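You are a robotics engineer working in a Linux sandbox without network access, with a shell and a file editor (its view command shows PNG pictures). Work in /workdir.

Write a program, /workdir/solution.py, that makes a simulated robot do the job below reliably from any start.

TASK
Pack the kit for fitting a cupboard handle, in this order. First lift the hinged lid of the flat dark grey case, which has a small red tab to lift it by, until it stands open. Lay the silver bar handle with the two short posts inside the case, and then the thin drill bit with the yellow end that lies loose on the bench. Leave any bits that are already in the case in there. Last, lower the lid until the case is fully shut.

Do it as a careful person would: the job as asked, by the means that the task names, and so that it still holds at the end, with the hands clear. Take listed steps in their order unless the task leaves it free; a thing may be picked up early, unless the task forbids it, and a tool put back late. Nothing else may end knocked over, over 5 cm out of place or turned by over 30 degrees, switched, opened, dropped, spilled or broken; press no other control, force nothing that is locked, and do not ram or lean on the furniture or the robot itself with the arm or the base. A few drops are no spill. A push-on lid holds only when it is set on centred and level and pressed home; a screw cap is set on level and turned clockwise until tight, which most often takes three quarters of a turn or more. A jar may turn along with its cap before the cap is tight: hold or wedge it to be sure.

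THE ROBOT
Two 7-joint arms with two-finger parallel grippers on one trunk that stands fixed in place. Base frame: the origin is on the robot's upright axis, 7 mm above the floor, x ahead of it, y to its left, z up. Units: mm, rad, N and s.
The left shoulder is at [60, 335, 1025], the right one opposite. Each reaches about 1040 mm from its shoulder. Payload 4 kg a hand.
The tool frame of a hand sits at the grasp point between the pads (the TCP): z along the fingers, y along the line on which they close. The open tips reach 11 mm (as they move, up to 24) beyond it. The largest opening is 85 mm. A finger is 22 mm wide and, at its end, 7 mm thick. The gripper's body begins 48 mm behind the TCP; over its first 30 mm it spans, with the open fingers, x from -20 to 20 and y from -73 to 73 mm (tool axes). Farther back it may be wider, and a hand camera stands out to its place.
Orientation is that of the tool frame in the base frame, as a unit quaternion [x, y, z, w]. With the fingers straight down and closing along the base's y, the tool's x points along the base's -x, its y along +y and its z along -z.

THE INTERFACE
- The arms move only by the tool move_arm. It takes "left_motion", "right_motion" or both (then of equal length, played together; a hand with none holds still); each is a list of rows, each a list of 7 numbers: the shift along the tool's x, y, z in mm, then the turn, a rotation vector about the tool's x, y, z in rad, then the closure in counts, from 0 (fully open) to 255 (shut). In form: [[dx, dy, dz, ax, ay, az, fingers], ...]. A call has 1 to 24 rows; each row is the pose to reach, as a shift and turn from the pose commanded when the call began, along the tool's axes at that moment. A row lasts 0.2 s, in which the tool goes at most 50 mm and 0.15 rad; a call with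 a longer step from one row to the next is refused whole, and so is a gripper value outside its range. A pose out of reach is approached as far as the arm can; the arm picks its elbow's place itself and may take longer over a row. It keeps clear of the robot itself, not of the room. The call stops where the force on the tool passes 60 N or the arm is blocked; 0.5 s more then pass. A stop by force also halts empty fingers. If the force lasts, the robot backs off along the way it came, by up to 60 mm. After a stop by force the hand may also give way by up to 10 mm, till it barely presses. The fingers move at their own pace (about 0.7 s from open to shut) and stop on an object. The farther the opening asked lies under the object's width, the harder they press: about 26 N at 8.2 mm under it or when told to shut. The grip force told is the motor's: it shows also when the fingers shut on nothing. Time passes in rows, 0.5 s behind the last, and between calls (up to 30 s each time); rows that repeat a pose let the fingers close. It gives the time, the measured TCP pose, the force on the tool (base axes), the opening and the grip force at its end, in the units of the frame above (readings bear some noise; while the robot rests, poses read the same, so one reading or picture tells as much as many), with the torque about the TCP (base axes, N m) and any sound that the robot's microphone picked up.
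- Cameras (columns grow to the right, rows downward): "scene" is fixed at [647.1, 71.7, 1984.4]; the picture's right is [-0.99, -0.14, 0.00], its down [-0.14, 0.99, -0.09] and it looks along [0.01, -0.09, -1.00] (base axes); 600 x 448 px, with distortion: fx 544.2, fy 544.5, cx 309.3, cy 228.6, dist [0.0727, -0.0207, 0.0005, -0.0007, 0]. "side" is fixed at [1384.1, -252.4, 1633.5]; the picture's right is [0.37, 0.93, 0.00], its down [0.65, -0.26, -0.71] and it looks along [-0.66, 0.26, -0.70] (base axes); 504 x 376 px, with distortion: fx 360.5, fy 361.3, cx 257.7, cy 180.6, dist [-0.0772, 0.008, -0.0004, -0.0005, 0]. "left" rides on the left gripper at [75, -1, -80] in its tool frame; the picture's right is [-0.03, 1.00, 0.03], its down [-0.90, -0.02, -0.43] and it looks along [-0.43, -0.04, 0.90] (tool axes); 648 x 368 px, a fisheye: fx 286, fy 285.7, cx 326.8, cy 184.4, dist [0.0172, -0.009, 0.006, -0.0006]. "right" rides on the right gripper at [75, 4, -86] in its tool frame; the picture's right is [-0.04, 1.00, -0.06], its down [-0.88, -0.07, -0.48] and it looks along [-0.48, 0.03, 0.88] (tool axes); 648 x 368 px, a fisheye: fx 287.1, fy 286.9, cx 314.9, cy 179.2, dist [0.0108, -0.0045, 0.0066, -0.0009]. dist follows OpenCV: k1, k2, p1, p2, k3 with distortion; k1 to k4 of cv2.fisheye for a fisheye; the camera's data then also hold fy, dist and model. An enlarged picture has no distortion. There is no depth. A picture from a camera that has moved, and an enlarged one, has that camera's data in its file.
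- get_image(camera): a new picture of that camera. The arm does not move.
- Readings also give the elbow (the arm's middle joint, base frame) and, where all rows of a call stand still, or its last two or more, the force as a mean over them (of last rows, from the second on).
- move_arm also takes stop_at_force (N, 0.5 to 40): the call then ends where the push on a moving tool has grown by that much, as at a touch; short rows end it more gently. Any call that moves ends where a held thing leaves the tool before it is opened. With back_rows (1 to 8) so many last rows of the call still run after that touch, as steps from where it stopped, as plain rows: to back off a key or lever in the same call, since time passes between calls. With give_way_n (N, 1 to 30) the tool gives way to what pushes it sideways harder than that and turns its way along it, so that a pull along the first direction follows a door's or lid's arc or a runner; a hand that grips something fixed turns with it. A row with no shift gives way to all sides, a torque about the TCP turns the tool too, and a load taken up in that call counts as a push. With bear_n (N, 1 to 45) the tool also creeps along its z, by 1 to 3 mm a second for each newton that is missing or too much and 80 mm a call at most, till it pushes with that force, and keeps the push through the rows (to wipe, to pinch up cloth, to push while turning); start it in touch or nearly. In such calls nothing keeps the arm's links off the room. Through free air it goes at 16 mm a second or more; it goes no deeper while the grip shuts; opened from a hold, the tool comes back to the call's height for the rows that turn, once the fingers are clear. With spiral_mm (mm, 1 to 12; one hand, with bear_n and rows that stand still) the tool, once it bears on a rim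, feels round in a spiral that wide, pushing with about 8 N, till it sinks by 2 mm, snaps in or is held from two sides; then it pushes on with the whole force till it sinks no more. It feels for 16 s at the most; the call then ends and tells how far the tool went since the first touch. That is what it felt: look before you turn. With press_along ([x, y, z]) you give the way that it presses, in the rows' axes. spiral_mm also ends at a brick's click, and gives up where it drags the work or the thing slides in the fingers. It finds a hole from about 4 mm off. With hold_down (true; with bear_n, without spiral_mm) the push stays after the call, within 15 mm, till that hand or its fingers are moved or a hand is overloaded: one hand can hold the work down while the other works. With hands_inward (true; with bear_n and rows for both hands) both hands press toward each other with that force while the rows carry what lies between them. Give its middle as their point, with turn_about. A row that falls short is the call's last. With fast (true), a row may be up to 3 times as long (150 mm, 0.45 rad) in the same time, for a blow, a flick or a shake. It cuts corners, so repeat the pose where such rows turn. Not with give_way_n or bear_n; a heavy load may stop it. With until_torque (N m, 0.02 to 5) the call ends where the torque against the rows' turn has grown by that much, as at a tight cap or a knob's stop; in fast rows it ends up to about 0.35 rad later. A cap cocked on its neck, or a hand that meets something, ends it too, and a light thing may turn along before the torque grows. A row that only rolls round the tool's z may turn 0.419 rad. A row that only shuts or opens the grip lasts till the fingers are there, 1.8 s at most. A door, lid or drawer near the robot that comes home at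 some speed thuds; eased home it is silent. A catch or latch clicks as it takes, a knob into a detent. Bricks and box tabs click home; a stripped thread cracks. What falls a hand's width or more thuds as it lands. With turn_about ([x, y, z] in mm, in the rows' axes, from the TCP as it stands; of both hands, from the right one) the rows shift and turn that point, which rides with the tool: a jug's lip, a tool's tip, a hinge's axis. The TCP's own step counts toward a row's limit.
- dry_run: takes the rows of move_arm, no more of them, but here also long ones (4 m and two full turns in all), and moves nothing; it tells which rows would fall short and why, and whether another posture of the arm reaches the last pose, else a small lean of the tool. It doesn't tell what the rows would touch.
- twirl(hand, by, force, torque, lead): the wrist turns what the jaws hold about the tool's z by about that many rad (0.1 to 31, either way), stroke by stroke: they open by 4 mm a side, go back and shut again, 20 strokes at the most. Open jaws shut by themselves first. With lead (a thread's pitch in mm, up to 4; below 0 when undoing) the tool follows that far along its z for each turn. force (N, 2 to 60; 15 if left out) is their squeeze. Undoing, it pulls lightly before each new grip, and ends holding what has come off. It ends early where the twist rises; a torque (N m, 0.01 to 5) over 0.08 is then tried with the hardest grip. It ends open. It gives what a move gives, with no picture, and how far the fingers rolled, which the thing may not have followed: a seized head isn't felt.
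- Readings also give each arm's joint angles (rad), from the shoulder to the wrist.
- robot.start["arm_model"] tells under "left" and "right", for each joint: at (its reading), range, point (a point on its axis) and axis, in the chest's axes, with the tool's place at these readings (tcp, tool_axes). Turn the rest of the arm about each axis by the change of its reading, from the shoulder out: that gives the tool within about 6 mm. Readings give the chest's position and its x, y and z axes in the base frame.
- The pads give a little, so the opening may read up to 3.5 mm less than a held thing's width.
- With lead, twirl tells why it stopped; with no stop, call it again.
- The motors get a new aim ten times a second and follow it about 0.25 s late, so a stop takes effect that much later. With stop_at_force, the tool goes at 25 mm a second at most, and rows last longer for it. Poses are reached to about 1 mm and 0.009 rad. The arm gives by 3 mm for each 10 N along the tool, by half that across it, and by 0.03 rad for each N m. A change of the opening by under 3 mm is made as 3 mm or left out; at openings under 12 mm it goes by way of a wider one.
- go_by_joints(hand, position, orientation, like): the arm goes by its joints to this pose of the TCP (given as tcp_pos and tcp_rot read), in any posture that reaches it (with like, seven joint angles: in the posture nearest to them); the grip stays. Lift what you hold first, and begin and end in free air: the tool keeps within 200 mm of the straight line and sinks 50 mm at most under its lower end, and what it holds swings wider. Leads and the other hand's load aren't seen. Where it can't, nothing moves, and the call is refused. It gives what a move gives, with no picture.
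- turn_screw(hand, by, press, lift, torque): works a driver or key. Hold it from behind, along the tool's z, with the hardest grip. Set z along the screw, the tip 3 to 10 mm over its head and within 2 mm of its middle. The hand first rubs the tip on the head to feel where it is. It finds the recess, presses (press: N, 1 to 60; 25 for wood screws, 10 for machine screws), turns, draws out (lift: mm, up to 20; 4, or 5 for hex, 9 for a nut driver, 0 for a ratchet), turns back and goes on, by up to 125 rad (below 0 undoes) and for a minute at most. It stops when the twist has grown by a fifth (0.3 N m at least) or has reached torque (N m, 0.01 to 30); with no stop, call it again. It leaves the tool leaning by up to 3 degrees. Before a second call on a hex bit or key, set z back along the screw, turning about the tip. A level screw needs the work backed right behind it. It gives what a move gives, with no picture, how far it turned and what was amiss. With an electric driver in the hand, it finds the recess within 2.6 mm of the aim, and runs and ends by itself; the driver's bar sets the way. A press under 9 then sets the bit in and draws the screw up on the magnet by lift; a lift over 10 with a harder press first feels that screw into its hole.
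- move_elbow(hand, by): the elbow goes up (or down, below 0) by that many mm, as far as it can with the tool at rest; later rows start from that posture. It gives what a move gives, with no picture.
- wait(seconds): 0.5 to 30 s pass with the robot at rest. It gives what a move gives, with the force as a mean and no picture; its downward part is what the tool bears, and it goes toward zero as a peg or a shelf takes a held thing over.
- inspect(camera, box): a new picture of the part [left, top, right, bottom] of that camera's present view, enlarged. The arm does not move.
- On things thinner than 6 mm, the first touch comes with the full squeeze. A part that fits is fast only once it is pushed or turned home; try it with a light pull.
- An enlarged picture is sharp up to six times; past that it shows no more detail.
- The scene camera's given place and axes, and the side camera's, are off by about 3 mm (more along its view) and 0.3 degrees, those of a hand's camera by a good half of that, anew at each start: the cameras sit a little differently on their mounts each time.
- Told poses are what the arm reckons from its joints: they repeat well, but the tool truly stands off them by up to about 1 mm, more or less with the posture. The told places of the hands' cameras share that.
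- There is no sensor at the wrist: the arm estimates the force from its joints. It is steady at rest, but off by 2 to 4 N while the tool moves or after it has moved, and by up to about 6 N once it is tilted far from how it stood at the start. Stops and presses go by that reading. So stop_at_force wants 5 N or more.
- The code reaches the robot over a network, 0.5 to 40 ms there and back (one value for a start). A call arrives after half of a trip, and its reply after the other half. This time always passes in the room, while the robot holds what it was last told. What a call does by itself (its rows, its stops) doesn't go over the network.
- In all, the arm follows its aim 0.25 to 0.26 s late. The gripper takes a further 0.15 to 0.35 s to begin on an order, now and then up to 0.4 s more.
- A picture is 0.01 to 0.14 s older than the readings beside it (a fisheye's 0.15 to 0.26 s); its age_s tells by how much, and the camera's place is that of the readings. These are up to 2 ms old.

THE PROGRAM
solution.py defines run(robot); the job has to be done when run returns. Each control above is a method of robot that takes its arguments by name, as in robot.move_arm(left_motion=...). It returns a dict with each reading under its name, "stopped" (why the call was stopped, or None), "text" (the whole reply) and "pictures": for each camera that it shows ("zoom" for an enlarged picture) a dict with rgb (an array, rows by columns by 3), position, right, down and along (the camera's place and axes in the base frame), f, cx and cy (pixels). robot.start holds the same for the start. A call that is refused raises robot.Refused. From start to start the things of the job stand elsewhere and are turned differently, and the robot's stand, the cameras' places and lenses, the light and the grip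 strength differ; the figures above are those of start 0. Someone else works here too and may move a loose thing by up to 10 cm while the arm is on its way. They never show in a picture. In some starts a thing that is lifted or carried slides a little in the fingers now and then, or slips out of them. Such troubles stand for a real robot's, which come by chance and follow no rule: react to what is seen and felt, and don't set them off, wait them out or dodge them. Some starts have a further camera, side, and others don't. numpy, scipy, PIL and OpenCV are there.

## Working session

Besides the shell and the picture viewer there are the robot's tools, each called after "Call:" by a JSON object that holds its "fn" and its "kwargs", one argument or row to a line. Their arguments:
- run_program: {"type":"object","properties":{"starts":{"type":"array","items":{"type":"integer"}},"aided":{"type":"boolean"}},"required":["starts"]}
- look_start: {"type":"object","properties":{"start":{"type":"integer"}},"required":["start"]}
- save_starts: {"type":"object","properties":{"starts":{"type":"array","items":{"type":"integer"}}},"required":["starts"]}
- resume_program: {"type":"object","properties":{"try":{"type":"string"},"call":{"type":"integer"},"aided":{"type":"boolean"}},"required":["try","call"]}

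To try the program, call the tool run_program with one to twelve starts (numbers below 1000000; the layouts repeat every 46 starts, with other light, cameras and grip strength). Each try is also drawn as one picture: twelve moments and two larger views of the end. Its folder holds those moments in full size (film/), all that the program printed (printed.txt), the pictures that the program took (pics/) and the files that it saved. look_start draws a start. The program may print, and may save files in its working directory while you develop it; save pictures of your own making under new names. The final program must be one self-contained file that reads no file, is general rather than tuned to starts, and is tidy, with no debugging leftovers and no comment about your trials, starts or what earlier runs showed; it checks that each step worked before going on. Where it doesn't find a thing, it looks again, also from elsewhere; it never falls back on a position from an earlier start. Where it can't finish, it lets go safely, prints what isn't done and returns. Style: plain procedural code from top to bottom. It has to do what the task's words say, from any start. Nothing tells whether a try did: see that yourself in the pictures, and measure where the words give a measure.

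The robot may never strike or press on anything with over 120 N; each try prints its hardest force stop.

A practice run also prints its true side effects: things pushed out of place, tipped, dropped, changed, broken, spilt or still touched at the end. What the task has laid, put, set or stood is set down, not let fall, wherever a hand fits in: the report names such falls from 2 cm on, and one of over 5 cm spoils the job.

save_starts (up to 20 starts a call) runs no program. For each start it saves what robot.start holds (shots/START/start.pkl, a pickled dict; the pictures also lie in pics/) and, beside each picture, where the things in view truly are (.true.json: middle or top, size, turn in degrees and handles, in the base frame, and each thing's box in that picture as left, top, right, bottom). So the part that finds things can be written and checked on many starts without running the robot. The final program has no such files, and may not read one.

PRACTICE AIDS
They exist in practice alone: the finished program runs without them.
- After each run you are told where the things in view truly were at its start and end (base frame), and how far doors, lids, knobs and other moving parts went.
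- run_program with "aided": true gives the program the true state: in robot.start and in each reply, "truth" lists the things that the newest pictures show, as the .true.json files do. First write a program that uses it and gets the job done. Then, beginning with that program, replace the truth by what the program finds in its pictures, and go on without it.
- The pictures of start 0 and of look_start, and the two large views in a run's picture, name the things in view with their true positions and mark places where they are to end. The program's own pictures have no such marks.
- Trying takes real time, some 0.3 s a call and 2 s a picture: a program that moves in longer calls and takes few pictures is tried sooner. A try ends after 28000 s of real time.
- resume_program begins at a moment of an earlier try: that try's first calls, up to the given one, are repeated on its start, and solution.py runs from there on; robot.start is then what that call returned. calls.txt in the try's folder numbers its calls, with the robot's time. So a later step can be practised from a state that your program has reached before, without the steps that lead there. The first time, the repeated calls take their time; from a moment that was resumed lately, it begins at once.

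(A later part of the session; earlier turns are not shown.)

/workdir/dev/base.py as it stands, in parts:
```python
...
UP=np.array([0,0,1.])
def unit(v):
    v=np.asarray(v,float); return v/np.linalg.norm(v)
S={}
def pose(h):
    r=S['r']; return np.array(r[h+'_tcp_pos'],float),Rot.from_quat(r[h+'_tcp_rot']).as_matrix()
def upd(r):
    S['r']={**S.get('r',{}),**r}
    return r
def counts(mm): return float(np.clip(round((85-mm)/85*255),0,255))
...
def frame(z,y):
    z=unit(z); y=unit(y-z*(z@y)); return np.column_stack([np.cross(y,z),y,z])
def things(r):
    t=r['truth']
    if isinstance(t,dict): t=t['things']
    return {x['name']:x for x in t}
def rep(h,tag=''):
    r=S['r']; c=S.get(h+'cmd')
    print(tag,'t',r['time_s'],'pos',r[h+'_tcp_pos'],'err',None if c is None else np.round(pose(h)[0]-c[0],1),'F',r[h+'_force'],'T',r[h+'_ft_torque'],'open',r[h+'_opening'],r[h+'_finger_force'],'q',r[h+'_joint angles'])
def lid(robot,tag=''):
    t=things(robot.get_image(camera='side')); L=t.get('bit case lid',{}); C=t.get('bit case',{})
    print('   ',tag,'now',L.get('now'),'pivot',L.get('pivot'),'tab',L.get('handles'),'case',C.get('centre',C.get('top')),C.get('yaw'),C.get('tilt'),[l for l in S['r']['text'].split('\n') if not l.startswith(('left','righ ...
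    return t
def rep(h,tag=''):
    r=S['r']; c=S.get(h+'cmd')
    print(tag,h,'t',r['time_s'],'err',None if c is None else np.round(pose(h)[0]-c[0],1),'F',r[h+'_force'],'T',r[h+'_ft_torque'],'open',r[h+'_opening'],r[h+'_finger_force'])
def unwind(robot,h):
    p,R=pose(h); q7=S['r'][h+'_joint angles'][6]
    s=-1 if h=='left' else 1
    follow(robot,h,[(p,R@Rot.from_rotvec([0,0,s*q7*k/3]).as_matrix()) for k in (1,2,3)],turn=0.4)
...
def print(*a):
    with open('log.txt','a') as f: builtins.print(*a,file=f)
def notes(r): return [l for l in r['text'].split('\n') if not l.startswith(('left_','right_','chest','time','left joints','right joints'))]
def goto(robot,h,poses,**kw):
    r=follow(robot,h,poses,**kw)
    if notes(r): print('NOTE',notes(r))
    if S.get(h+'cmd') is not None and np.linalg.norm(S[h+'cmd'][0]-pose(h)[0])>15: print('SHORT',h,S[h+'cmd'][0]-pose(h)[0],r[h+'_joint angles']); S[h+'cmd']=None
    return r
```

```bash
cd /workdir/runs && for d in 006*; do echo == $d; cut -c1-250 $d/log.txt; done
```

```text
== 006_start17
 right t 16.7 err [-0.2  0.1  0.5] F [0.7, -0.7, 1.8] T [0.21, -0.09, 0.1] open 50.0 19.5
 left t 20.2 err [ 0.  -0.4 -0.3] F [-1.8, 1.8, -0.9] T [-0.14, -0.32, 0.1] open 0.0 32.8
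 left t 22.7 err [ -0.1   0.2 -11.6] F [-10.5, 4.5, 35.0] T [-0.02, -0.12, 0.09] open 0.0 29.6
[]
     now 0.0 pivot [640.0, 162.0, 885.0] tab [[597.0, -6.0, 881.0]] case [620.0, 83.0, 859.0] -14.0 0 []
1 right t 24.1 err [-0.3  0.2 -1.9] F [5.2, 0.0, -2.1] T [0.03, -0.23, -0.05] open 50.0 19.7
     now 0.1 pivot [640.0, 162.0, 885.0] tab [[597.0, -6.0, 881.0]] case [620.0, 83.0, 859.0] -14.0 0 []
2 right t 25.5 err [-0.1  0.6 -2.4] F [4.0, 1.2, -6.5] T [0.0, -0.39, 0.0] open 50.0 19.5
     now 0.1 pivot [640.0, 162.0, 885.0] tab [[598.0, -5.0, 884.0]] case [620.0, 84.0, 860.0] -14.0 1 []
3 right t 26.8 err [ 0.3  1.2 -2.6] F [5.0, 2.2, -5.7] T [0.21, 0.26, -0.03] open 50.0 20.0
     now 0.1 pivot [641.0, 163.0, 885.0] tab [[598.0, -5.0, 887.0]] case [620.0, 84.0, 861.0] -14.0 2 []
5 right t 28.4 err [ 0.5  1.9 -3.4] F [7.0, 4.3, -7.5] T [-0.05, 0.19, -0.11] open 50.0 19.8
     now 0.1 pivot [641.0, 164.0, 885.0] tab [[598.0, -3.0, 892.0]] case [620.0, 84.0, 864.0] -14.0 4 []
7 right t 30.0 err [ 0.6  2.9 -4.2] F [9.6, 3.4, -9.8] T [0.26, 0.04, 0.07] open 50.0 19.7
     now 0.1 pivot [641.0, 165.0, 885.0] tab [[598.0, -2.0, 897.0]] case [621.0, 85.0, 866.0] -14.0 5 []
10 right t 31.7 err [-0.2  4.2 -4.2] F [9.3, 4.5, -7.9] T [0.37, 0.5, -0.08] open 50.0 20.4
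     now 0.1 pivot [642.0, 167.0, 884.0] tab [[598.0, 1.0, 906.0]] case [620.0, 86.0, 870.0] -15.0 9 []
== 006_start36
 left t 15.5 err [0.  0.1 0.4] F [0.1, -1.0, 2.6] T [0.32, 0.21, -0.09] open 50.1 21.0
 right t 18.8 err [-0.3  0.2 -0.2] F [0.5, -1.0, 0.2] T [0.05, -0.11, 0.11] open 0.0 17.9
 right t 21.3 err [ -0.    0.1 -13.1] F [-9.4, -9.3, 34.5] T [0.05, 0.46, 0.26] open 0.0 12.7
[]
     now 0.0 pivot [612.0, 63.0, 890.0] tab [[649.0, 232.0, 886.0]] case [630.0, 142.0, 864.0] 168.0 0 []
1 left t 22.7 err [-0.2  1.5 -2.3] F [1.9, 1.8, -2.8] T [-0.03, -0.59, 0.02] open 50.1 21.7
     now 0.1 pivot [613.0, 64.0, 890.0] tab [[649.0, 233.0, 886.0]] case [630.0, 143.0, 864.0] 168.0 0 []
2 left t 24.0 err [-0.3  1.1 -2.8] F [1.6, 0.9, -7.8] T [0.22, -0.4, 0.16] open 50.1 22.1
     now 0.1 pivot [613.0, 63.0, 890.0] tab [[649.0, 233.0, 888.0]] case [630.0, 143.0, 865.0] 168.0 1 []
3 left t 25.3 err [-0.5  0.5 -1.9] F [0.1, 1.1, -9.1] T [0.29, -0.16, 0.16] open 50.1 21.2
     now 0.1 pivot [613.0, 63.0, 890.0] tab [[649.0, 232.0, 892.0]] case [630.0, 143.0, 866.0] 168.0 2 []
5 left t 26.8 err [-0.6 -0.7 -1.6] F [4.0, -0.6, -10.0] T [0.24, 0.23, 0.34] open 50.1 21.6
     now 0.1 pivot [613.0, 61.0, 889.0] tab [[648.0, 230.0, 899.0]] case [630.0, 142.0, 869.0] 168.0 4 []
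7 left t 28.4 err [-0.8 -1.8 -2.2] F [3.5, -0.8, -8.7] T [0.12, 0.51, -0.04] open 50.1 21.5
     now 0.1 pivot [613.0, 60.0, 889.0] tab [[648.0, 229.0, 904.0]] case [630.0, 142.0, 872.0] 168.0 6 []
10 left t 30.1 err [-0.8 -2.3 -2.6] F [1.0, -3.2, -10.2] T [0.32, -0.01, 0.13] open 50.1 22.3
     now 0.1 pivot [613.0, 59.0, 889.0] tab [[648.0, 227.0, 912.0]] case [630.0, 142.0, 876.0] 168.0 9 []
```

```bash
cd /workdir && cat > dev/e4.py <<'E'
def run(robot):
    S.clear(); upd(robot.start)
    T=things(robot.start)
    L=T['bit case lid']; piv=np.array(L['pivot']); tab=np.array(L['handles'][0])
    f=unit((tab-piv)*[1,1,0]); ax=np.cross(f,UP)
    h,o=('left','right')
    for k,s in (('left',1),('right',-1)):
        p,R=pose(k); goto(robot,k,[(np.array([450,300*s,1150.]),R)]); unwind(robot,k)
    p,R=pose(h)
    t=np.radians(0)
    G=frame(-UP*np.cos(t)-f*np.sin(t),ax if R[:,1]@ax>0 else -ax)
    g=tab+f*4+UP*8
    goto(robot,h,[(g-G[:,2]*100,G),(g-G[:,2]*30,G)],grip=counts(70))
    goto(robot,h,[(g,G)],stop_at_force=8)
    r=goto(robot,h,[(g,G)],grip=counts(38)); rep(h)
    p,R=pose(o); t=np.radians(35)
    s=ax if ax[1]<0 else -ax
    H=frame(-UP*np.cos(t)-s*np.sin(t),s if R[:,1]@s>0 else -s)
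    c=tab-f*30+s*(130+25)-UP*5
    goto(robot,o,[(c+UP*120,H),(c,H)],grip=255); rep(o)
    r=upd(robot.move_arm(**{o+'_motion':[[0]*6+[255]]*10},bear_n=25,hold_down=True,press_along=[float(x) for x in H.T@-s])); rep(o); print(notes(r)); S[o+'cmd']=None
    lid(robot)
    for a in (0,0.5,1,1.5,2,2.5,3,4,5,7,10,14,20,30,45,60,75,90,98):
        if a==20:
            p,R=pose(o); goto(robot,o,[(p+s*30,R)],step=3);goto(robot,o,[(p+UP*100+s*150,R)]); rep(h); lid(robot,'released')
            goto(robot,h,[S[h+'cmd']],grip=counts(46))
        Q=Rot.from_rotvec(ax*np.radians(a)).as_matrix(); Q2=Rot.from_rotvec(ax*np.radians(a*0.0)).as_matrix()
        c=piv+Q@(tab-piv)
        r=goto(robot,h,[(c+Q2@(g-tab),Q2@G)],step=4,hold=3); rep(h,a); print('     other',r[o+'_force'])
        t=lid(robot)
        if a>=10 and t['bit case lid']['now']<a-7: break
E
cat dev/base.py dev/e4.py > solution.py
```

```text
(no output)
```

Call:
{"fn": "run_program", "kwargs": {
  "starts": [9,29],
  "aided": true
}}

```text
start 9: the program ran to its end; ended at 37 s after 32 calls; force stops 0; side effects: bit case was pushed out of place; bit case lid is still touched; picture: runs/007_start9/film.png
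truly, at the start (base frame, mm): bit case lid middle [589.0, 168.0, 897.0], turned to -0.0 degrees (shut 0.0, open 100.0); bar handle middle [847.0, -148.0, 863.0], turned -99.0 degrees; bit case top [588.0, 167.0, 861.0], turned 114.0 degrees; drill bit middle [555.0, -81.0, 865.0], turned -16.0 degrees; bit case middle [588.0, 167.0, 875.0], turned 114.0 degrees
truly, at the end (base frame, mm): bit case lid middle [588.0, 167.0, 911.0], turned to 0.0 degrees (shut 0.0, open 100.0); bar handle middle [847.0, -148.0, 863.0], turned -99.0 degrees; bit case top [592.0, 169.0, 875.0], turned 114.0 degrees; drill bit middle [555.0, -81.0, 865.0], turned -16.0 degrees; bit case middle [590.0, 168.0, 889.0], turned 114.0 degrees; try square middle [804.0, 445.0, 863.0], turned -27.0 degrees
truly, parts that move: bit case lid turns from 0 (shut) to 100 (open) degrees: -0 at the start, -0 to -0 on the way, 0 at the end

start 29: the program ran to its end; ended at 37 s after 32 calls; force stops 0; side effects: bit case was pushed out of place; bit case lid is still touched; picture: runs/007_start29/film.png
truly, at the start (base frame, mm): bit case lid middle [664.0, 275.0, 893.0], turned to -0.0 degrees (shut 0.0, open 100.0); bar handle middle [797.0, 23.0, 859.0], turned -16.0 degrees; bit case top [666.0, 275.0, 857.0], turned -69.0 degrees; drill bit middle [593.0, -16.0, 861.0], turned 135.0 degrees; bit case middle [666.0, 275.0, 871.0], turned -69.0 degrees
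truly, at the end (base frame, mm): bit case lid middle [665.0, 275.0, 907.0], turned to 0.0 degrees (shut 0.0, open 100.0); bar handle middle [797.0, 23.0, 859.0], turned -16.0 degrees; bit case top [660.0, 273.0, 871.0], turned -69.0 degrees; drill bit middle [593.0, -16.0, 861.0], turned 135.0 degrees; bit case middle [663.0, 274.0, 885.0], turned -69.0 degrees; try square middle [856.0, 569.0, 858.0], turned 49.0 degrees
truly, parts that move: bit case lid turns from 0 (shut) to 100 (open) degrees: -0 at the start, -0 to -0 on the way, 0 at the end
```

```bash
cd /workdir/runs && for d in 007*; do echo == $d; cut -c1-250 $d/log.txt; done
```

```text
== 007_start29
 left t 15.1 err [-0.8  0.1 -0.3] F [-0.8, -0.7, 1.9] T [0.58, 0.09, -0.06] open 49.6 39.5
NOTE ['right hand out of reach, approached as far as the arm can: row 13 (row 13: joint 4 at its end (1 is at the shoulder); short by 38.0 mm and 0.052 rad)']
SHORT right [  18.21918242   32.1893496  -130.2       ] [0.389, 1.194, 0.878, 0.04, -1.463, 1.861, -0.202]
 right t 19.4 err None F [0.4, 0.0, 0.7] T [0.03, 0.01, 0.2] open 0.0 31.9
 right t 21.9 err None F [0.7, -0.4, 0.0] T [0.12, 0.09, 0.27] open 0.0 32.1
[]
     now -0.0 pivot [741.0, 305.0, 897.0] tab [[580.0, 242.0, 893.0]] case [666.0, 275.0, 871.0] -69.0 0 []
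0 left t 23.2 err [-0.8  0.1 -0.6] F [-0.5, -1.8, 0.4] T [0.55, 0.09, -0.17] open 49.6 40.1
     other [0.9, -0.4, 0.0]
     now 0.0 pivot [741.0, 305.0, 897.0] tab [[580.0, 242.0, 893.0]] case [665.0, 275.0, 871.0] -69.0 0 []
0.5 left t 24.6 err [-0.8 -0.2 -1.4] F [-1.5, 0.1, -3.7] T [-0.42, -0.29, -0.03] open 49.6 40.0
     other [1.0, -0.5, 0.0]
     now 0.0 pivot [741.0, 305.0, 897.0] tab [[580.0, 241.0, 894.0]] case [665.0, 275.0, 871.0] -69.0 0 []
1 left t 25.9 err [-0.6  0.2 -1.4] F [-1.1, -2.0, -2.8] T [0.87, 0.11, 0.06] open 49.6 39.7
     other [0.9, -0.5, 0.1]
     now 0.0 pivot [741.0, 305.0, 897.0] tab [[580.0, 242.0, 895.0]] case [665.0, 275.0, 872.0] -69.0 1 []
1.5 left t 27.3 err [-0.6 -0.  -1.7] F [-0.2, -0.5, -5.1] T [-0.02, 0.18, -0.03] open 49.6 39.5
     other [1.0, -0.5, 0.0]
     now 0.0 pivot [741.0, 305.0, 897.0] tab [[580.0, 242.0, 896.0]] case [665.0, 275.0, 873.0] -69.0 1 []
2 left t 28.6 err [-0.9 -0.  -1.9] F [-0.6, 0.0, -5.0] T [-0.02, 0.1, -0.1] open 49.6 40.2
     other [1.0, -0.5, 0.0]
     now 0.0 pivot [741.0, 305.0, 897.0] tab [[580.0, 242.0, 898.0]] case [665.0, 275.0, 873.0] -69.0 1 []
2.5 left t 30.0 err [-0.5  0.2 -2. ] F [0.7, 0.0, -5.3] T [-0.06, 0.22, -0.21] open 49.6 39.9
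     other [1.0, -0.5, 0.0]
     now 0.0 pivot [741.0, 305.0, 897.0] tab [[580.0, 242.0, 899.0]] case [665.0, 275.0, 874.0] -69.0 2 []
3 left t 31.3 err [-0.6  0.1 -2.4] F [0.2, 0.3, -5.1] T [-0.1, 0.18, -0.21] open 49.6 40.0
     other [1.0, -0.5, 0.0]
     now 0.0 pivot [741.0, 305.0, 897.0] tab [[580.0, 242.0, 900.0]] case [665.0, 275.0, 874.0] -69.0 2 []
4 left t 32.7 err [-0.3  0.5 -0.5] F [0.6, 0.2, -5.3] T [-0.09, -0.03, -0.28] open 49.6 40.1
     other [1.1, -0.5, 0.0]
     now 0.0 pivot [741.0, 305.0, 897.0] tab [[580.0, 242.0, 905.0]] case [664.0, 275.0, 877.0] -69.0 4 []
5 left t 34.0 err [-0.3  0.7 -0.9] F [0.7, 0.1, -5.9] T [0.04, 0.11, -0.22] open 49.6 39.7
     other [1.1, -0.5, 0.1]
     now 0.0 pivot [741.0, 305.0, 897.0] tab [[580.0, 243.0, 907.0]] case [664.0, 275.0, 878.0] -69.0 5 []
7 left t 35.6 err [-0.8 -0.4 -0.2] F [0.9, -0.8, -4.4] T [0.42, 0.41, -0.2] open 49.6 39.1
     other [1.1, -0.5, 0.1]
     now 0.0 pivot [741.0, 305.0, 897.0] tab [[581.0, 242.0, 914.0]] case [663.0, 274.0, 881.0] -69.0 7 []
10 left t 37.3 err [-0.7  0.3 -0.7] F [0.9, 0.3, -6.0] T [-0.2, 0.39, -0.22] open 49.6 39.7
     other [1.4, 0.9, -0.6]
     now 0.0 pivot [741.0, 305.0, 896.0] tab [[582.0, 243.0, 923.0]] case [663.0, 274.0, 885.0] -69.0 10 []
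== 007_start9
 left t 15.9 err [0.4 0.4 0.5] F [0.6, -1.5, -0.6] T [0.21, 0.2, 0.0] open 49.5 44.3
NOTE ['right hand out of reach, approached as far as the arm can: row 10 (row 10: joint 4 at its end (1 is at the shoulder); short by 9.0 mm and 0.017 rad)']
SHORT right [  49.36798049   65.02216429 -145.2       ] [0.281, 1.15, 0.735, 0.037, -1.265, 1.974, -0.113]
 right t 19.3 err None F [1.3, 0.1, 0.0] T [-0.13, 0.06, 0.04] open 0.0 34.6
 right t 21.8 err None F [0.5, -0.7, -1.1] T [0.06, 0.09, 0.1] open 0.0 34.5
[]
     now -0.0 pivot [514.0, 133.0, 901.0] tab [[671.0, 205.0, 897.0]] case [587.0, 167.0, 875.0] 114.0 0 []
0 left t 23.1 err [0.2 0.4 0.1] F [0.9, -2.4, -0.1] T [0.55, 0.44, 0.21] open 49.5 43.8
     other [0.1, -0.5, 0.9]
     now -0.0 pivot [514.0, 133.0, 901.0] tab [[671.0, 205.0, 897.0]] case [587.0, 167.0, 875.0] 114.0 0 []
0.5 left t 24.4 err [ 0.1  0.2 -1.3] F [0.3, -1.6, -3.6] T [0.2, 0.25, 0.04] open 49.5 43.9
     other [0.1, -0.6, 0.9]
     now 0.0 pivot [514.0, 133.0, 901.0] tab [[671.0, 205.0, 897.0]] case [587.0, 167.0, 875.0] 114.0 0 []
1 left t 25.8 err [ 0.1 -0.2 -2.2] F [-0.2, -1.9, -5.7] T [0.31, 0.12, -0.06] open 49.5 43.5
     other [0.1, -0.6, 0.8]
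     now 0.0 pivot [514.0, 133.0, 901.0] tab [[671.0, 205.0, 898.0]] case [587.0, 167.0, 876.0] 114.0 0 []
1.5 left t 27.1 err [ 0.7 -0.2 -1.7] F [0.7, -1.9, -7.6] T [0.44, 0.01, -0.07] open 49.5 43.8
     other [0.1, -0.5, 0.9]
     now 0.0 pivot [514.0, 133.0, 901.0] tab [[672.0, 205.0, 900.0]] case [588.0, 167.0, 876.0] 114.0 1 []
2 left t 28.4 err [ 0.1 -0.4 -1.8] F [1.7, -2.2, -6.8] T [0.57, 0.2, -0.04] open 49.5 43.2
     other [0.0, -0.5, 0.8]
     now 0.0 pivot [513.0, 133.0, 901.0] tab [[671.0, 205.0, 901.0]] case [588.0, 167.0, 877.0] 114.0 1 []
2.5 left t 29.7 err [ 0.2 -0.3 -1.9] F [1.0, -2.8, -7.7] T [0.66, 0.17, -0.07] open 49.5 43.7
     other [0.0, -0.5, 0.8]
     now 0.0 pivot [514.0, 133.0, 901.0] tab [[671.0, 205.0, 903.0]] case [588.0, 167.0, 878.0] 114.0 2 []
3 left t 31.0 err [ 0.6  0.7 -1.9] F [0.8, -2.3, -7.1] T [0.57, -0.02, 0.04] open 49.5 43.4
     other [0.1, -0.5, 0.8]
     now 0.0 pivot [514.0, 134.0, 901.0] tab [[671.0, 206.0, 904.0]] case [589.0, 168.0, 878.0] 114.0 2 []
4 left t 32.4 err [ 0.1  0.  -1.9] F [0.4, -0.6, -6.2] T [0.67, 0.05, -0.06] open 49.5 43.8
     other [0.0, -0.6, 0.7]
     now 0.0 pivot [513.0, 134.0, 901.0] tab [[671.0, 205.0, 907.0]] case [588.0, 168.0, 880.0] 114.0 3 []
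5 left t 33.7 err [ 0.3 -0.1 -2.3] F [-1.5, -0.7, -7.6] T [0.49, -0.01, -0.07] open 49.5 43.8
     other [0.0, -0.5, 0.8]
     now 0.0 pivot [513.0, 134.0, 901.0] tab [[671.0, 205.0, 910.0]] case [589.0, 168.0, 881.0] 114.0 4 []
7 left t 35.2 err [ 0.4 -0.2 -1.9] F [-0.4, -1.8, -7.1] T [0.4, 0.13, -0.06] open 49.5 43.5
     other [0.0, -0.5, 0.8]
     now 0.0 pivot [513.0, 134.0, 901.0] tab [[670.0, 204.0, 916.0]] case [589.0, 168.0, 884.0] 114.0 6 []
10 left t 36.9 err [ 0.  -0.  -0.1] F [-1.9, -1.6, -5.2] T [0.45, -0.19, -0.04] open 49.5 44.1
     other [0.1, -0.7, 0.6]
     now 0.0 pivot [513.0, 134.0, 900.0] tab [[669.0, 204.0, 927.0]] case [590.0, 168.0, 889.0] 114.0 10 []
```

```bash
cd /workdir && cat >> dev/base.py <<'E'
def state(robot,tag,h,o=None):
    r=S['r']; t=things(robot.get_image(camera='side')); L=t.get('bit case lid',{}); C=t.get('bit case',{})
    print(tag,'F',r[h+'_force'],'O',o and r[o+'_force'],'w',r[h+'_opening'],'now',L.get('now'),'tilt',C.get('tilt'),'piv',np.array(L.get('pivot',0),int),C.get('yaw'))
    return L.get('now',0),C.get('tilt',0)
def away(h,p): return unit((p-[60,335 if h=='left' else -335,0])*[1,1,0])
E
python3 - <<'E'
s=open('/workdir/dev/e4.py').read()
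s=s.replace("H=frame(-UP*np.cos(t)-s*np.sin(t),s if R[:,1]@s>0 else -s)","aw=away(o,tab+s*130); aw=unit(aw-s*(aw@s)); H=frame(-UP-s*0.6+aw*0.6,s if R[:,1]@s>0 else -s)")
s=s.replace("rep(h,a); print('     other',r[o+'_force'])\n        t=lid(robot)\n        if a>=10 and t['bit case lid']['now']<a-7: break","now,tilt=state(robot,a,h,o)\n        if a>=10 and now<a-7: break")
s=s.replace("(0,0.5,1,1.5,2,2.5,3,4,5,7,10,14,20,30,45,60,75,90,98)","(0,0.5,1,1.5,2,3,4,6,10,14,20,30,45,60,75,90,98)").replace("c+UP*120","c+UP*70")
open('/workdir/dev/e4.py','w').write(s)
E
cat dev/base.py dev/e4.py > solution.py
```

```text
(no output)
```

Call:
{"fn": "run_program", "kwargs": {
  "starts": [9,29],
  "aided": true
}}

```text
start 9: the program ran to its end; ended at 35 s after 28 calls; force stops 0; side effects: bit case was pushed out of place; bit case is still touched; bit case lid is still touched; picture: runs/008_start9/film.png
truly, at the start (base frame, mm): bit case lid middle [589.0, 168.0, 897.0], turned to -0.0 degrees (shut 0.0, open 100.0); bar handle middle [847.0, -148.0, 863.0], turned -99.0 degrees; bit case top [588.0, 167.0, 861.0], turned 114.0 degrees; drill bit middle [555.0, -81.0, 865.0], turned -16.0 degrees; bit case middle [588.0, 167.0, 875.0], turned 114.0 degrees
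truly, at the end (base frame, mm): bit case lid middle [588.0, 171.0, 918.0], turned to 0.1 degrees (shut 0.0, open 100.0); bar handle middle [847.0, -148.0, 863.0], turned -99.0 degrees; bit case top [585.0, 175.0, 882.0], turned 116.0 degrees; drill bit middle [555.0, -81.0, 865.0], turned -16.0 degrees; bit case middle [585.0, 173.0, 896.0], turned 116.0 degrees; try square middle [804.0, 445.0, 863.0], turned -27.0 degrees
truly, parts that move: bit case lid turns from 0 (shut) to 100 (open) degrees: -0 at the start, -0 to 0.1 on the way, 0.1 at the end

start 29: the program ran to its end; ended at 35 s after 28 calls; force stops 0; side effects: bit case was pushed out of place; bit case is still touched; bit case lid is still touched; picture: runs/008_start29/film.png
truly, at the start (base frame, mm): bit case lid middle [664.0, 275.0, 893.0], turned to -0.0 degrees (shut 0.0, open 100.0); bar handle middle [797.0, 23.0, 859.0], turned -16.0 degrees; bit case top [666.0, 275.0, 857.0], turned -69.0 degrees; drill bit middle [593.0, -16.0, 861.0], turned 135.0 degrees; bit case middle [666.0, 275.0, 871.0], turned -69.0 degrees
truly, at the end (base frame, mm): bit case lid middle [664.0, 284.0, 914.0], turned to 0.1 degrees (shut 0.0, open 100.0); bar handle middle [797.0, 23.0, 859.0], turned -16.0 degrees; bit case top [662.0, 289.0, 878.0], turned -66.0 degrees; drill bit middle [593.0, -16.0, 861.0], turned 135.0 degrees; bit case middle [663.0, 287.0, 892.0], turned -66.0 degrees; try square middle [856.0, 569.0, 858.0], turned 49.0 degrees
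truly, parts that move: bit case lid turns from 0 (shut) to 100 (open) degrees: -0 at the start, -0 to 0.1 on the way, 0.1 at the end
```

```bash
cd /workdir/runs && for d in 008*; do echo == $d; cut -c1-250 $d/log.txt; done
```

```text
== 008_start29
 left t 14.9 err [-0.7 -0.1 -0.4] F [-1.4, -0.5, 0.6] T [-0.39, -0.46, -0.29] open 49.6 39.5
 right t 18.6 err [0.2 0.1 0.3] F [1.1, 0.8, -0.9] T [0.01, 0.15, 0.32] open 0.0 32.9
 right t 21.1 err [-2.5 20.   0.8] F [9.9, -19.6, 2.8] T [-0.14, 0.13, 0.29] open 0.0 31.4
[]
     now -0.0 pivot [738.0, 319.0, 897.0] tab [[578.0, 253.0, 893.0]] case [663.0, 288.0, 871.0] -68.0 0 []
0 F [-9.4, 15.8, 1.1] O [10.4, -20.7, 3.4] w 49.6 now -0.0 tilt 0 piv [738 321 897] -67.0
0.5 F [-10.2, 16.3, -0.7] O [11.4, -20.4, 3.4] w 49.6 now 0.0 tilt 0 piv [737 322 897] -67.0
SHORT left [  3.73454025 -14.87344077   3.91790771] [2.827, -0.733, 2.403, 1.477, 0.524, 1.145, -0.918]
1 F [-11.4, 18.5, -2.2] O [12.6, -19.6, 2.7] w 49.6 now 0.0 tilt 0 piv [736 324 897] -67.0
1.5 F [-12.8, 25.7, -5.3] O [13.0, -23.3, 3.0] w 50.0 now 0.1 tilt 1 piv [737 319 899] -66.0
2 F [-12.3, 25.0, -5.7] O [13.5, -23.1, 3.4] w 50.0 now 0.1 tilt 1 piv [737 319 900] -66.0
3 F [-11.3, 24.6, -7.1] O [12.9, -22.9, 4.9] w 50.0 now 0.1 tilt 2 piv [738 319 901] -66.0
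4 F [-11.1, 24.5, -7.9] O [13.0, -23.5, 5.9] w 50.0 now 0.1 tilt 2 piv [738 318 902] -66.0
6 F [-9.6, 23.2, -8.2] O [11.6, -23.6, 6.5] w 50.0 now 0.1 tilt 4 piv [738 318 905] -66.0
10 F [-10.1, 21.2, -7.8] O [11.2, -23.1, 6.9] w 50.4 now 0.1 tilt 8 piv [739 317 915] -66.0
== 008_start9
 left t 16.1 err [ 0.1  0.1 -0.4] F [0.4, -2.1, 0.3] T [0.22, 0.1, 0.05] open 49.5 43.5
 right t 19.4 err [ 0.2  0.5 -0.3] F [0.5, -0.5, -0.8] T [-0.04, 0.02, 0.03] open 0.0 34.6
 right t 21.9 err [-6.6 20.7  0.5] F [10.5, -17.9, -1.6] T [-0.29, -0.08, 0.03] open 0.0 34.5
[]
     now -0.0 pivot [511.0, 148.0, 901.0] tab [[669.0, 219.0, 897.0]] case [585.0, 181.0, 875.0] 114.0 0 []
0 F [-7.9, 14.5, -1.7] O [9.8, -20.3, -1.5] w 49.5 now -0.0 tilt 0 piv [511 150 901] 114.0
SHORT left [  1.87437271 -15.74885783   2.11175854] [0.567, 1.033, 1.089, 0.993, -0.86, 1.522, -0.15]
0.5 F [-9.1, 15.7, -4.1] O [11.6, -20.4, -1.7] w 49.5 now 0.0 tilt 0 piv [511 151 901] 114.0
1 F [-8.5, 27.3, -4.5] O [9.0, -25.6, -0.2] w 49.9 now 0.1 tilt 1 piv [513 144 903] 114.0
1.5 F [-8.5, 25.5, -5.7] O [8.4, -25.5, -0.3] w 49.9 now 0.1 tilt 1 piv [513 142 903] 114.0
2 F [-8.4, 24.9, -7.8] O [8.5, -25.2, 0.0] w 49.9 now 0.1 tilt 1 piv [514 142 904] 114.0
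3 F [-7.6, 24.5, -7.8] O [9.3, -24.7, 1.1] w 49.9 now 0.1 tilt 2 piv [513 141 905] 114.0
4 F [-7.4, 23.3, -9.1] O [8.1, -24.9, 2.2] w 49.5 now 0.1 tilt 2 piv [513 140 906] 114.0
6 F [-10.1, 23.7, -10.3] O [8.0, -25.3, 2.5] w 49.9 now 0.1 tilt 4 piv [513 139 909] 115.0
10 F [-8.4, 22.2, -9.7] O [8.6, -24.1, 2.2] w 49.9 now 0.1 tilt 8 piv [513 135 919] 116.0
```

```bash
cd /workdir && sed -i 's/pose(h)\[0\])>15/pose(h)[0])>25/' dev/base.py && cat > dev/e5.py <<'E'
def run(robot):
    S.clear(); upd(robot.start)
    T=things(robot.start)
    L=T['bit case lid']; piv=np.array(L['pivot']); tab=np.array(L['handles'][0])
    f=unit((tab-piv)*[1,1,0]); ax=np.cross(f,UP)
    h,o=('left','right')
    for k,s in (('left',1),('right',-1)):
        p,R=pose(k); goto(robot,k,[(np.array([450,300*s,1150.]),R)]); unwind(robot,k)
    e=np.radians(28)
    H=frame(-UP*np.sin(e)-f*np.cos(e),ax)
    if H[2,0]<0: H=frame(H[:,2],-ax)
    wall=tab-f*10-UP*17
    c=wall-H[:,2]*24-H[:,0]*11+f*5
    goto(robot,o,[(c+UP*70+f*40,H),(c+f*30,H)],grip=255); goto(robot,o,[(c,H)],stop_at_force=8); rep(o)
    p,R=pose(h)
    t=np.radians(-25)
    G=frame(-UP*np.cos(t)-f*np.sin(t),ax)
    if G[:,0]@f>0: G=frame(G[:,2],-ax)
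    g=tab+f*6-G[:,2]*12
    goto(robot,h,[(g-G[:,2]*100,G),(g-G[:,2]*30,G)],grip=counts(70))
    goto(robot,h,[(g,G)],stop_at_force=8)
    r=goto(robot,h,[(g,G)],grip=counts(38)); rep(h)
    robot.get_image(camera=h); robot.get_image(camera=o)
    state(robot,'pre',h,o)
    for k in range(10):
        c=c-f*2; goto(robot,o,[(c,H)],hold=2)
        if np.dot(S['r'][o+'_force'],f)>30: break
    state(robot,'braced',h,o)
    for a in (0.5,1,1.5,2,2.5,3,3.5,4,5,6,8,10,14,20,30,45,60,75,90,98):
        if a==20:
            p,R=pose(o); goto(robot,o,[(p+f*30,R)],step=3);goto(robot,o,[(p+UP*50+f*100,R)]); state(robot,'released',h)
            goto(robot,h,[S[h+'cmd']],grip=counts(46))
        Q=Rot.from_rotvec(ax*np.radians(a)).as_matrix(); Q2=Rot.from_rotvec(ax*np.radians(a*0.0)).as_matrix()
        c=piv+Q@(tab-piv)
        r=goto(robot,h,[(c+Q2@(g-tab),Q2@G)],step=4,hold=3); now,tilt=state(robot,a,h,o)
        if a>=10 and now<a-7: break
E
cat dev/base.py dev/e5.py > solution.py
```

```text
(no output)
```

Call:
{"fn": "run_program", "kwargs": {
  "starts": [44,17],
  "aided": true
}}

```text
start 44: the program ran to its end; ended at 80 s after 67 calls; force stops 0; side effects: bit case lid is still touched; picture: runs/009_start44/film.png
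truly, at the start (base frame, mm): bit case lid middle [592.0, 284.0, 891.0], turned to -0.0 degrees (shut 0.0, open 100.0); bar handle middle [781.0, -37.0, 857.0], turned 178.0 degrees; bit case top [592.0, 286.0, 855.0], turned 8.0 degrees; drill bit middle [599.0, -98.0, 859.0], turned -8.0 degrees
truly, at the end (base frame, mm): bit case lid middle [578.0, 379.0, 977.0], turned to 99.4 degrees (shut 0.0, open 100.0); bar handle middle [781.0, -37.0, 857.0], turned 178.0 degrees; bit case top [591.0, 290.0, 855.0], turned 9.0 degrees; drill bit middle [599.0, -98.0, 859.0], turned -8.0 degrees; drill bit middle [604.0, 274.0, 862.0], turned 8.0 degrees; bit case middle [591.0, 290.0, 869.0], turned 9.0 degrees; drill bit middle [594.0, 342.0, 862.0], turned 9.0 degrees; drill bit middle [579.0, 305.0, 862.0], turned 9.0 degrees; try square middle [828.0, 616.0, 856.0], turned -10.0 degrees
truly, parts that move: bit case lid turns from 0 (shut) to 100 (open) degrees: -0 at the start, -0 to 99.4 on the way, 99.4 at the end

start 17: the program ran to its end; ended at 79 s after 67 calls; force stops 0; side effects: bit case lid is still touched; picture: runs/009_start17/film.png
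truly, at the start (base frame, mm): bit case lid middle [619.0, 82.0, 881.0], turned to -0.0 degrees (shut 0.0, open 100.0); bar handle middle [700.0, -238.0, 847.0], turned 36.0 degrees; bit case top [620.0, 84.0, 845.0], turned -14.0 degrees; drill bit middle [526.0, -178.0, 849.0], turned 82.0 degrees; bit case middle [620.0, 84.0, 859.0], turned -14.0 degrees
truly, at the end (base frame, mm): bit case lid middle [643.0, 177.0, 967.0], turned to 98.6 degrees (shut 0.0, open 100.0); bar handle middle [700.0, -238.0, 847.0], turned 36.0 degrees; bit case top [621.0, 91.0, 845.0], turned -14.0 degrees; drill bit middle [526.0, -178.0, 849.0], turned 82.0 degrees; drill bit middle [627.0, 71.0, 852.0], turned -14.0 degrees; bit case middle [621.0, 91.0, 859.0], turned -14.0 degrees; drill bit middle [644.0, 138.0, 852.0], turned -14.0 degrees; drill bit middle [616.0, 110.0, 852.0], turned -14.0 degrees; try square middle [875.0, 386.0, 847.0], turned 22.0 degrees
truly, parts that move: bit case lid turns from 0 (shut) to 100 (open) degrees: -0 at the start, -0 to 98.6 on the way, 98.6 at the end
```

```bash
cd /workdir/runs && for d in 009*; do echo == $d; cut -c1-250 $d/log.txt; done
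```

```text
== 009_start17
 right t 15.6 err [-0.1  0.5 -0.4] F [1.0, -3.0, -0.1] T [0.25, -0.01, 0.33] open 0.0 21.7
 left t 21.8 err [-0.1 -0.1  0.7] F [0.1, 1.0, 0.4] T [-0.04, 0.31, -0.05] open 50.0 39.9
pre F [0.1, 1.0, 0.4] O [-0.4, -0.6, -1.1] w 50.0 now -0.0 tilt 0 piv [640 162 885] -15.0
braced F [1.2, 10.7, -1.3] O [-3.8, -11.3, 1.5] w 50.0 now 0.0 tilt 0 piv [642 169 885] -14.0
0.5 F [3.3, 10.6, -3.3] O [-3.1, -10.5, 1.0] w 50.0 now 0.0 tilt 0 piv [642 170 885] -14.0
1 F [1.3, 12.0, -5.5] O [-2.7, -10.5, 1.7] w 50.0 now 0.1 tilt 0 piv [642 170 885] -14.0
1.5 F [-0.5, 12.0, -6.9] O [-4.2, -9.6, 1.4] w 50.0 now 0.1 tilt 0 piv [642 170 885] -14.0
2 F [0.4, 10.7, -8.2] O [-2.0, -8.6, 1.4] w 50.0 now 0.1 tilt 0 piv [643 170 885] -14.0
2.5 F [1.2, 10.8, -7.9] O [-4.1, -9.0, 3.1] w 50.0 now 0.1 tilt 1 piv [642 170 885] -14.0
3 F [0.4, 11.4, -9.0] O [-2.1, -10.0, 3.1] w 50.0 now 0.1 tilt 1 piv [643 171 885] -14.0
3.5 F [0.7, 11.8, -8.7] O [-1.6, -11.0, 4.3] w 50.0 now 0.1 tilt 2 piv [642 171 885] -14.0
4 F [-0.2, 11.1, -8.7] O [-1.7, -9.2, 4.7] w 50.0 now 0.1 tilt 2 piv [643 171 885] -14.0
5 F [1.0, 11.6, -10.0] O [-1.2, -9.1, 4.1] w 50.0 now 0.1 tilt 3 piv [642 171 885] -14.0
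6 F [0.7, 10.9, -9.7] O [-2.1, -11.5, 5.0] w 50.0 now 0.1 tilt 4 piv [642 172 885] -14.0
8 F [2.6, 9.6, -2.0] O [-1.5, -10.2, -0.9] w 50.0 now 7.3 tilt 0 piv [642 170 885] -14.0
10 F [1.7, 9.9, -3.2] O [-1.8, -10.1, -0.6] w 50.0 now 9.0 tilt 0 piv [642 170 885] -14.0
14 F [2.4, 10.2, -4.0] O [-1.8, -9.9, -0.7] w 50.0 now 12.9 tilt 0 piv [641 170 885] -14.0
released F [-1.0, 1.9, -0.9] O None w 50.0 now 13.6 tilt 0 piv [640 164 885] -14.0
20 F [-1.4, 0.9, 0.0] O [0.2, 0.1, -1.6] w 50.0 now 19.3 tilt 0 piv [640 164 885] -14.0
30 F [-2.4, 4.6, -2.7] O [0.3, 0.1, -1.4] w 50.0 now 29.4 tilt 0 piv [640 165 885] -14.0
45 F [-0.2, 1.3, -1.8] O [0.3, 0.1, -1.6] w 50.0 now 44.0 tilt 0 piv [641 167 885] -14.0
60 F [-1.5, 1.2, 1.4] O [0.2, -0.1, -1.5] w 50.0 now 58.8 tilt 0 piv [641 169 885] -14.0
75 F [-1.4, 0.1, 4.8] O [0.4, 0.2, -1.5] w 50.0 now 74.5 tilt 0 piv [641 169 885] -14.0
90 F [-1.9, -0.3, 4.2] O [0.1, 0.1, -1.5] w 50.0 now 90.1 tilt 0 piv [641 169 885] -14.0
98 F [-3.3, 2.7, 3.6] O [0.1, 0.2, -1.5] w 50.0 now 98.6 tilt 0 piv [641 169 885] -14.0
== 009_start44
 right t 17.0 err [ 0.  -0.6  0.1] F [-1.1, -2.3, -1.8] T [0.46, -0.24, -0.44] open 0.0 28.7
 left t 24.6 err [ 0.3  0.3 -0.2] F [-1.3, -0.4, 0.4] T [0.11, -0.93, 0.12] open 49.9 34.8
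pre F [-1.3, -0.4, 0.4] O [-1.1, -1.5, -1.1] w 49.9 now 0.0 tilt 0 piv [580 367 895] 8.0
braced F [-1.9, 9.0, -0.2] O [-1.6, -10.6, 0.1] w 49.9 now 0.0 tilt 0 piv [581 373 895] 8.0
0.5 F [-1.4, 8.6, -1.3] O [-1.2, -10.1, 0.0] w 49.9 now 0.1 tilt 0 piv [581 373 895] 8.0
1 F [-0.4, 8.5, -3.3] O [-1.4, -9.8, 0.8] w 49.9 now 0.3 tilt 0 piv [581 373 895] 8.0
1.5 F [-2.9, 7.2, 0.1] O [-1.2, -9.5, 0.2] w 49.9 now 2.2 tilt 0 piv [581 373 895] 8.0
2 F [0.9, 8.2, 0.5] O [-1.5, -9.9, 0.5] w 49.9 now 2.4 tilt 0 piv [581 373 895] 8.0
2.5 F [1.1, 8.9, -1.0] O [-1.7, -9.7, 0.6] w 49.9 now 2.8 tilt 0 piv [581 373 895] 8.0
3 F [1.4, 7.8, -1.1] O [-1.7, -9.5, 0.5] w 49.9 now 3.4 tilt 0 piv [581 374 895] 8.0
3.5 F [-1.5, 7.6, -2.0] O [-1.6, -9.1, 0.2] w 49.9 now 4.0 tilt 0 piv [581 374 895] 8.0
4 F [-1.0, 6.7, -0.7] O [-1.1, -8.7, 0.1] w 49.6 now 4.5 tilt 0 piv [581 374 895] 8.0
5 F [-2.2, 8.0, -0.7] O [-1.5, -8.8, 0.2] w 49.6 now 5.3 tilt 0 piv [580 374 895] 8.0
6 F [-1.0, 8.5, -0.1] O [-1.8, -9.4, 0.4] w 49.6 now 6.4 tilt 0 piv [581 374 895] 8.0
8 F [0.6, 8.4, -1.5] O [-1.5, -9.1, 0.5] w 49.6 now 8.2 tilt 0 piv [581 374 895] 8.0
10 F [-1.2, 7.1, -3.8] O [-1.2, -8.5, 0.1] w 49.6 now 10.3 tilt 0 piv [580 374 895] 8.0
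14 F [-1.2, 7.5, -3.0] O [-1.3, -8.7, 0.2] w 49.6 now 14.0 tilt 0 piv [580 374 895] 8.0
released F [0.8, 0.2, 0.9] O None w 49.6 now 14.5 tilt 0 piv [581 369 895] 8.0
20 F [0.7, 0.4, 1.3] O [-2.4, -1.0, -0.6] w 49.6 now 20.7 tilt 0 piv [580 369 895] 8.0
30 F [1.4, -1.6, -0.6] O [-2.2, -0.9, -0.6] w 49.6 now 30.4 tilt 0 piv [580 369 895] 8.0
45 F [1.6, 0.8, -1.2] O [-2.3, -0.9, -0.6] w 49.6 now 45.4 tilt 0 piv [579 369 895] 9.0
60 F [-0.4, -1.7, 0.9] O [-2.2, -1.0, -0.6] w 49.6 now 60.7 tilt 0 piv [579 369 895] 9.0
75 F [-1.5, 0.0, 1.7] O [-2.2, -1.0, -0.6] w 49.6 now 75.9 tilt 0 piv [579 370 895] 9.0
90 F [0.9, -0.2, 1.5] O [-2.3, -1.0, -0.5] w 49.6 now 91.3 tilt 0 piv [579 370 895] 8.0
98 F [0.0, -1.0, -0.7] O [-2.3, -1.0, -0.5] w 49.6 now 99.4 tilt 0 piv [579 370 895] 9.0
```

```bash
cd /workdir && cat > dev/e6.py <<'E'
def run(robot):
    S.clear(); upd(robot.start)
    T=things(robot.start)
    L=T['bit case lid']; piv=np.array(L['pivot']); tab=np.array(L['handles'][0])
    f=unit((tab-piv)*[1,1,0]); ax=np.cross(f,UP)
    h,o=('left','right')
    F=lambda k:np.array(S['r'][k+'_force'])
    for k,s in (('left',1),('right',-1)):
        p,R=pose(k); goto(robot,k,[(np.array([450,300*s,1150.]),R)]); unwind(robot,k)
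    t=np.radians(-25)
    G=frame(-UP*np.cos(t)-f*np.sin(t),ax)
    if G[:,0]@f>0: G=frame(G[:,2],-ax)
    g=tab+f*6-G[:,2]*12
    goto(robot,h,[(g-G[:,2]*100,G),(g-G[:,2]*30,G)],grip=counts(70))
    goto(robot,h,[(g,G)],step=10)
    r=goto(robot,h,[(g,G)],grip=255); print('grip',r[h+'_finger_force'])
    fs=[]
    for d in (8,12,16,20,12,8,4,0):
        goto(robot,h,[(g+f*d,G)],step=3); fs.append((F(h)@f,F(h)[2]))
    fs=np.array(fs); print('drag %.1f (Fz %.1f)'%((fs[4:,0].mean()-fs[:4,0].mean())/2,fs[:,1].mean()))
    fs=[]
    for d in (6,9,12,15,12,9,6,4):
        goto(robot,h,[(g+UP*d,G)],step=3); fs.append(F(h)[2])
    print('tip %.1f'%np.mean(fs)); state(robot,'tipped',h)
    goto(robot,h,[(g,G)],step=3)
    e=np.radians(28)
    H=frame(-UP*np.sin(e)-f*np.cos(e),ax)
    if H[2,0]<0: H=frame(H[:,2],-ax)
    wall=tab-f*10-UP*17
    c=wall-H[:,2]*24-H[:,0]*11
    goto(robot,o,[(c+UP*70+f*80,H),(c+f*30,H)],grip=255); goto(robot,o,[(c+f*4,H)],step=10); B0=F(o)
    goto(robot,o,[(c-f*25,H)],step=4,hold=2); B1=F(o)
    fa=[];fb=[]
    for d in np.arange(1.5,30,1.5):
        r=goto(robot,h,[(g+UP*d,G)]); fa.append(-F(h)[2]); fb.append(F(o)[2]-B1[2])
        if len(fa)>3 and fa[-1]<max(fa)-4.5: break
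    print('P %.1f'%(B1@f),'A',np.round(fa[-6:],1),'B',np.round(fb[-6:],1)); state(robot,'end',h,o)
E
cat dev/base.py dev/e6.py > solution.py
```

```text
(no output)
```

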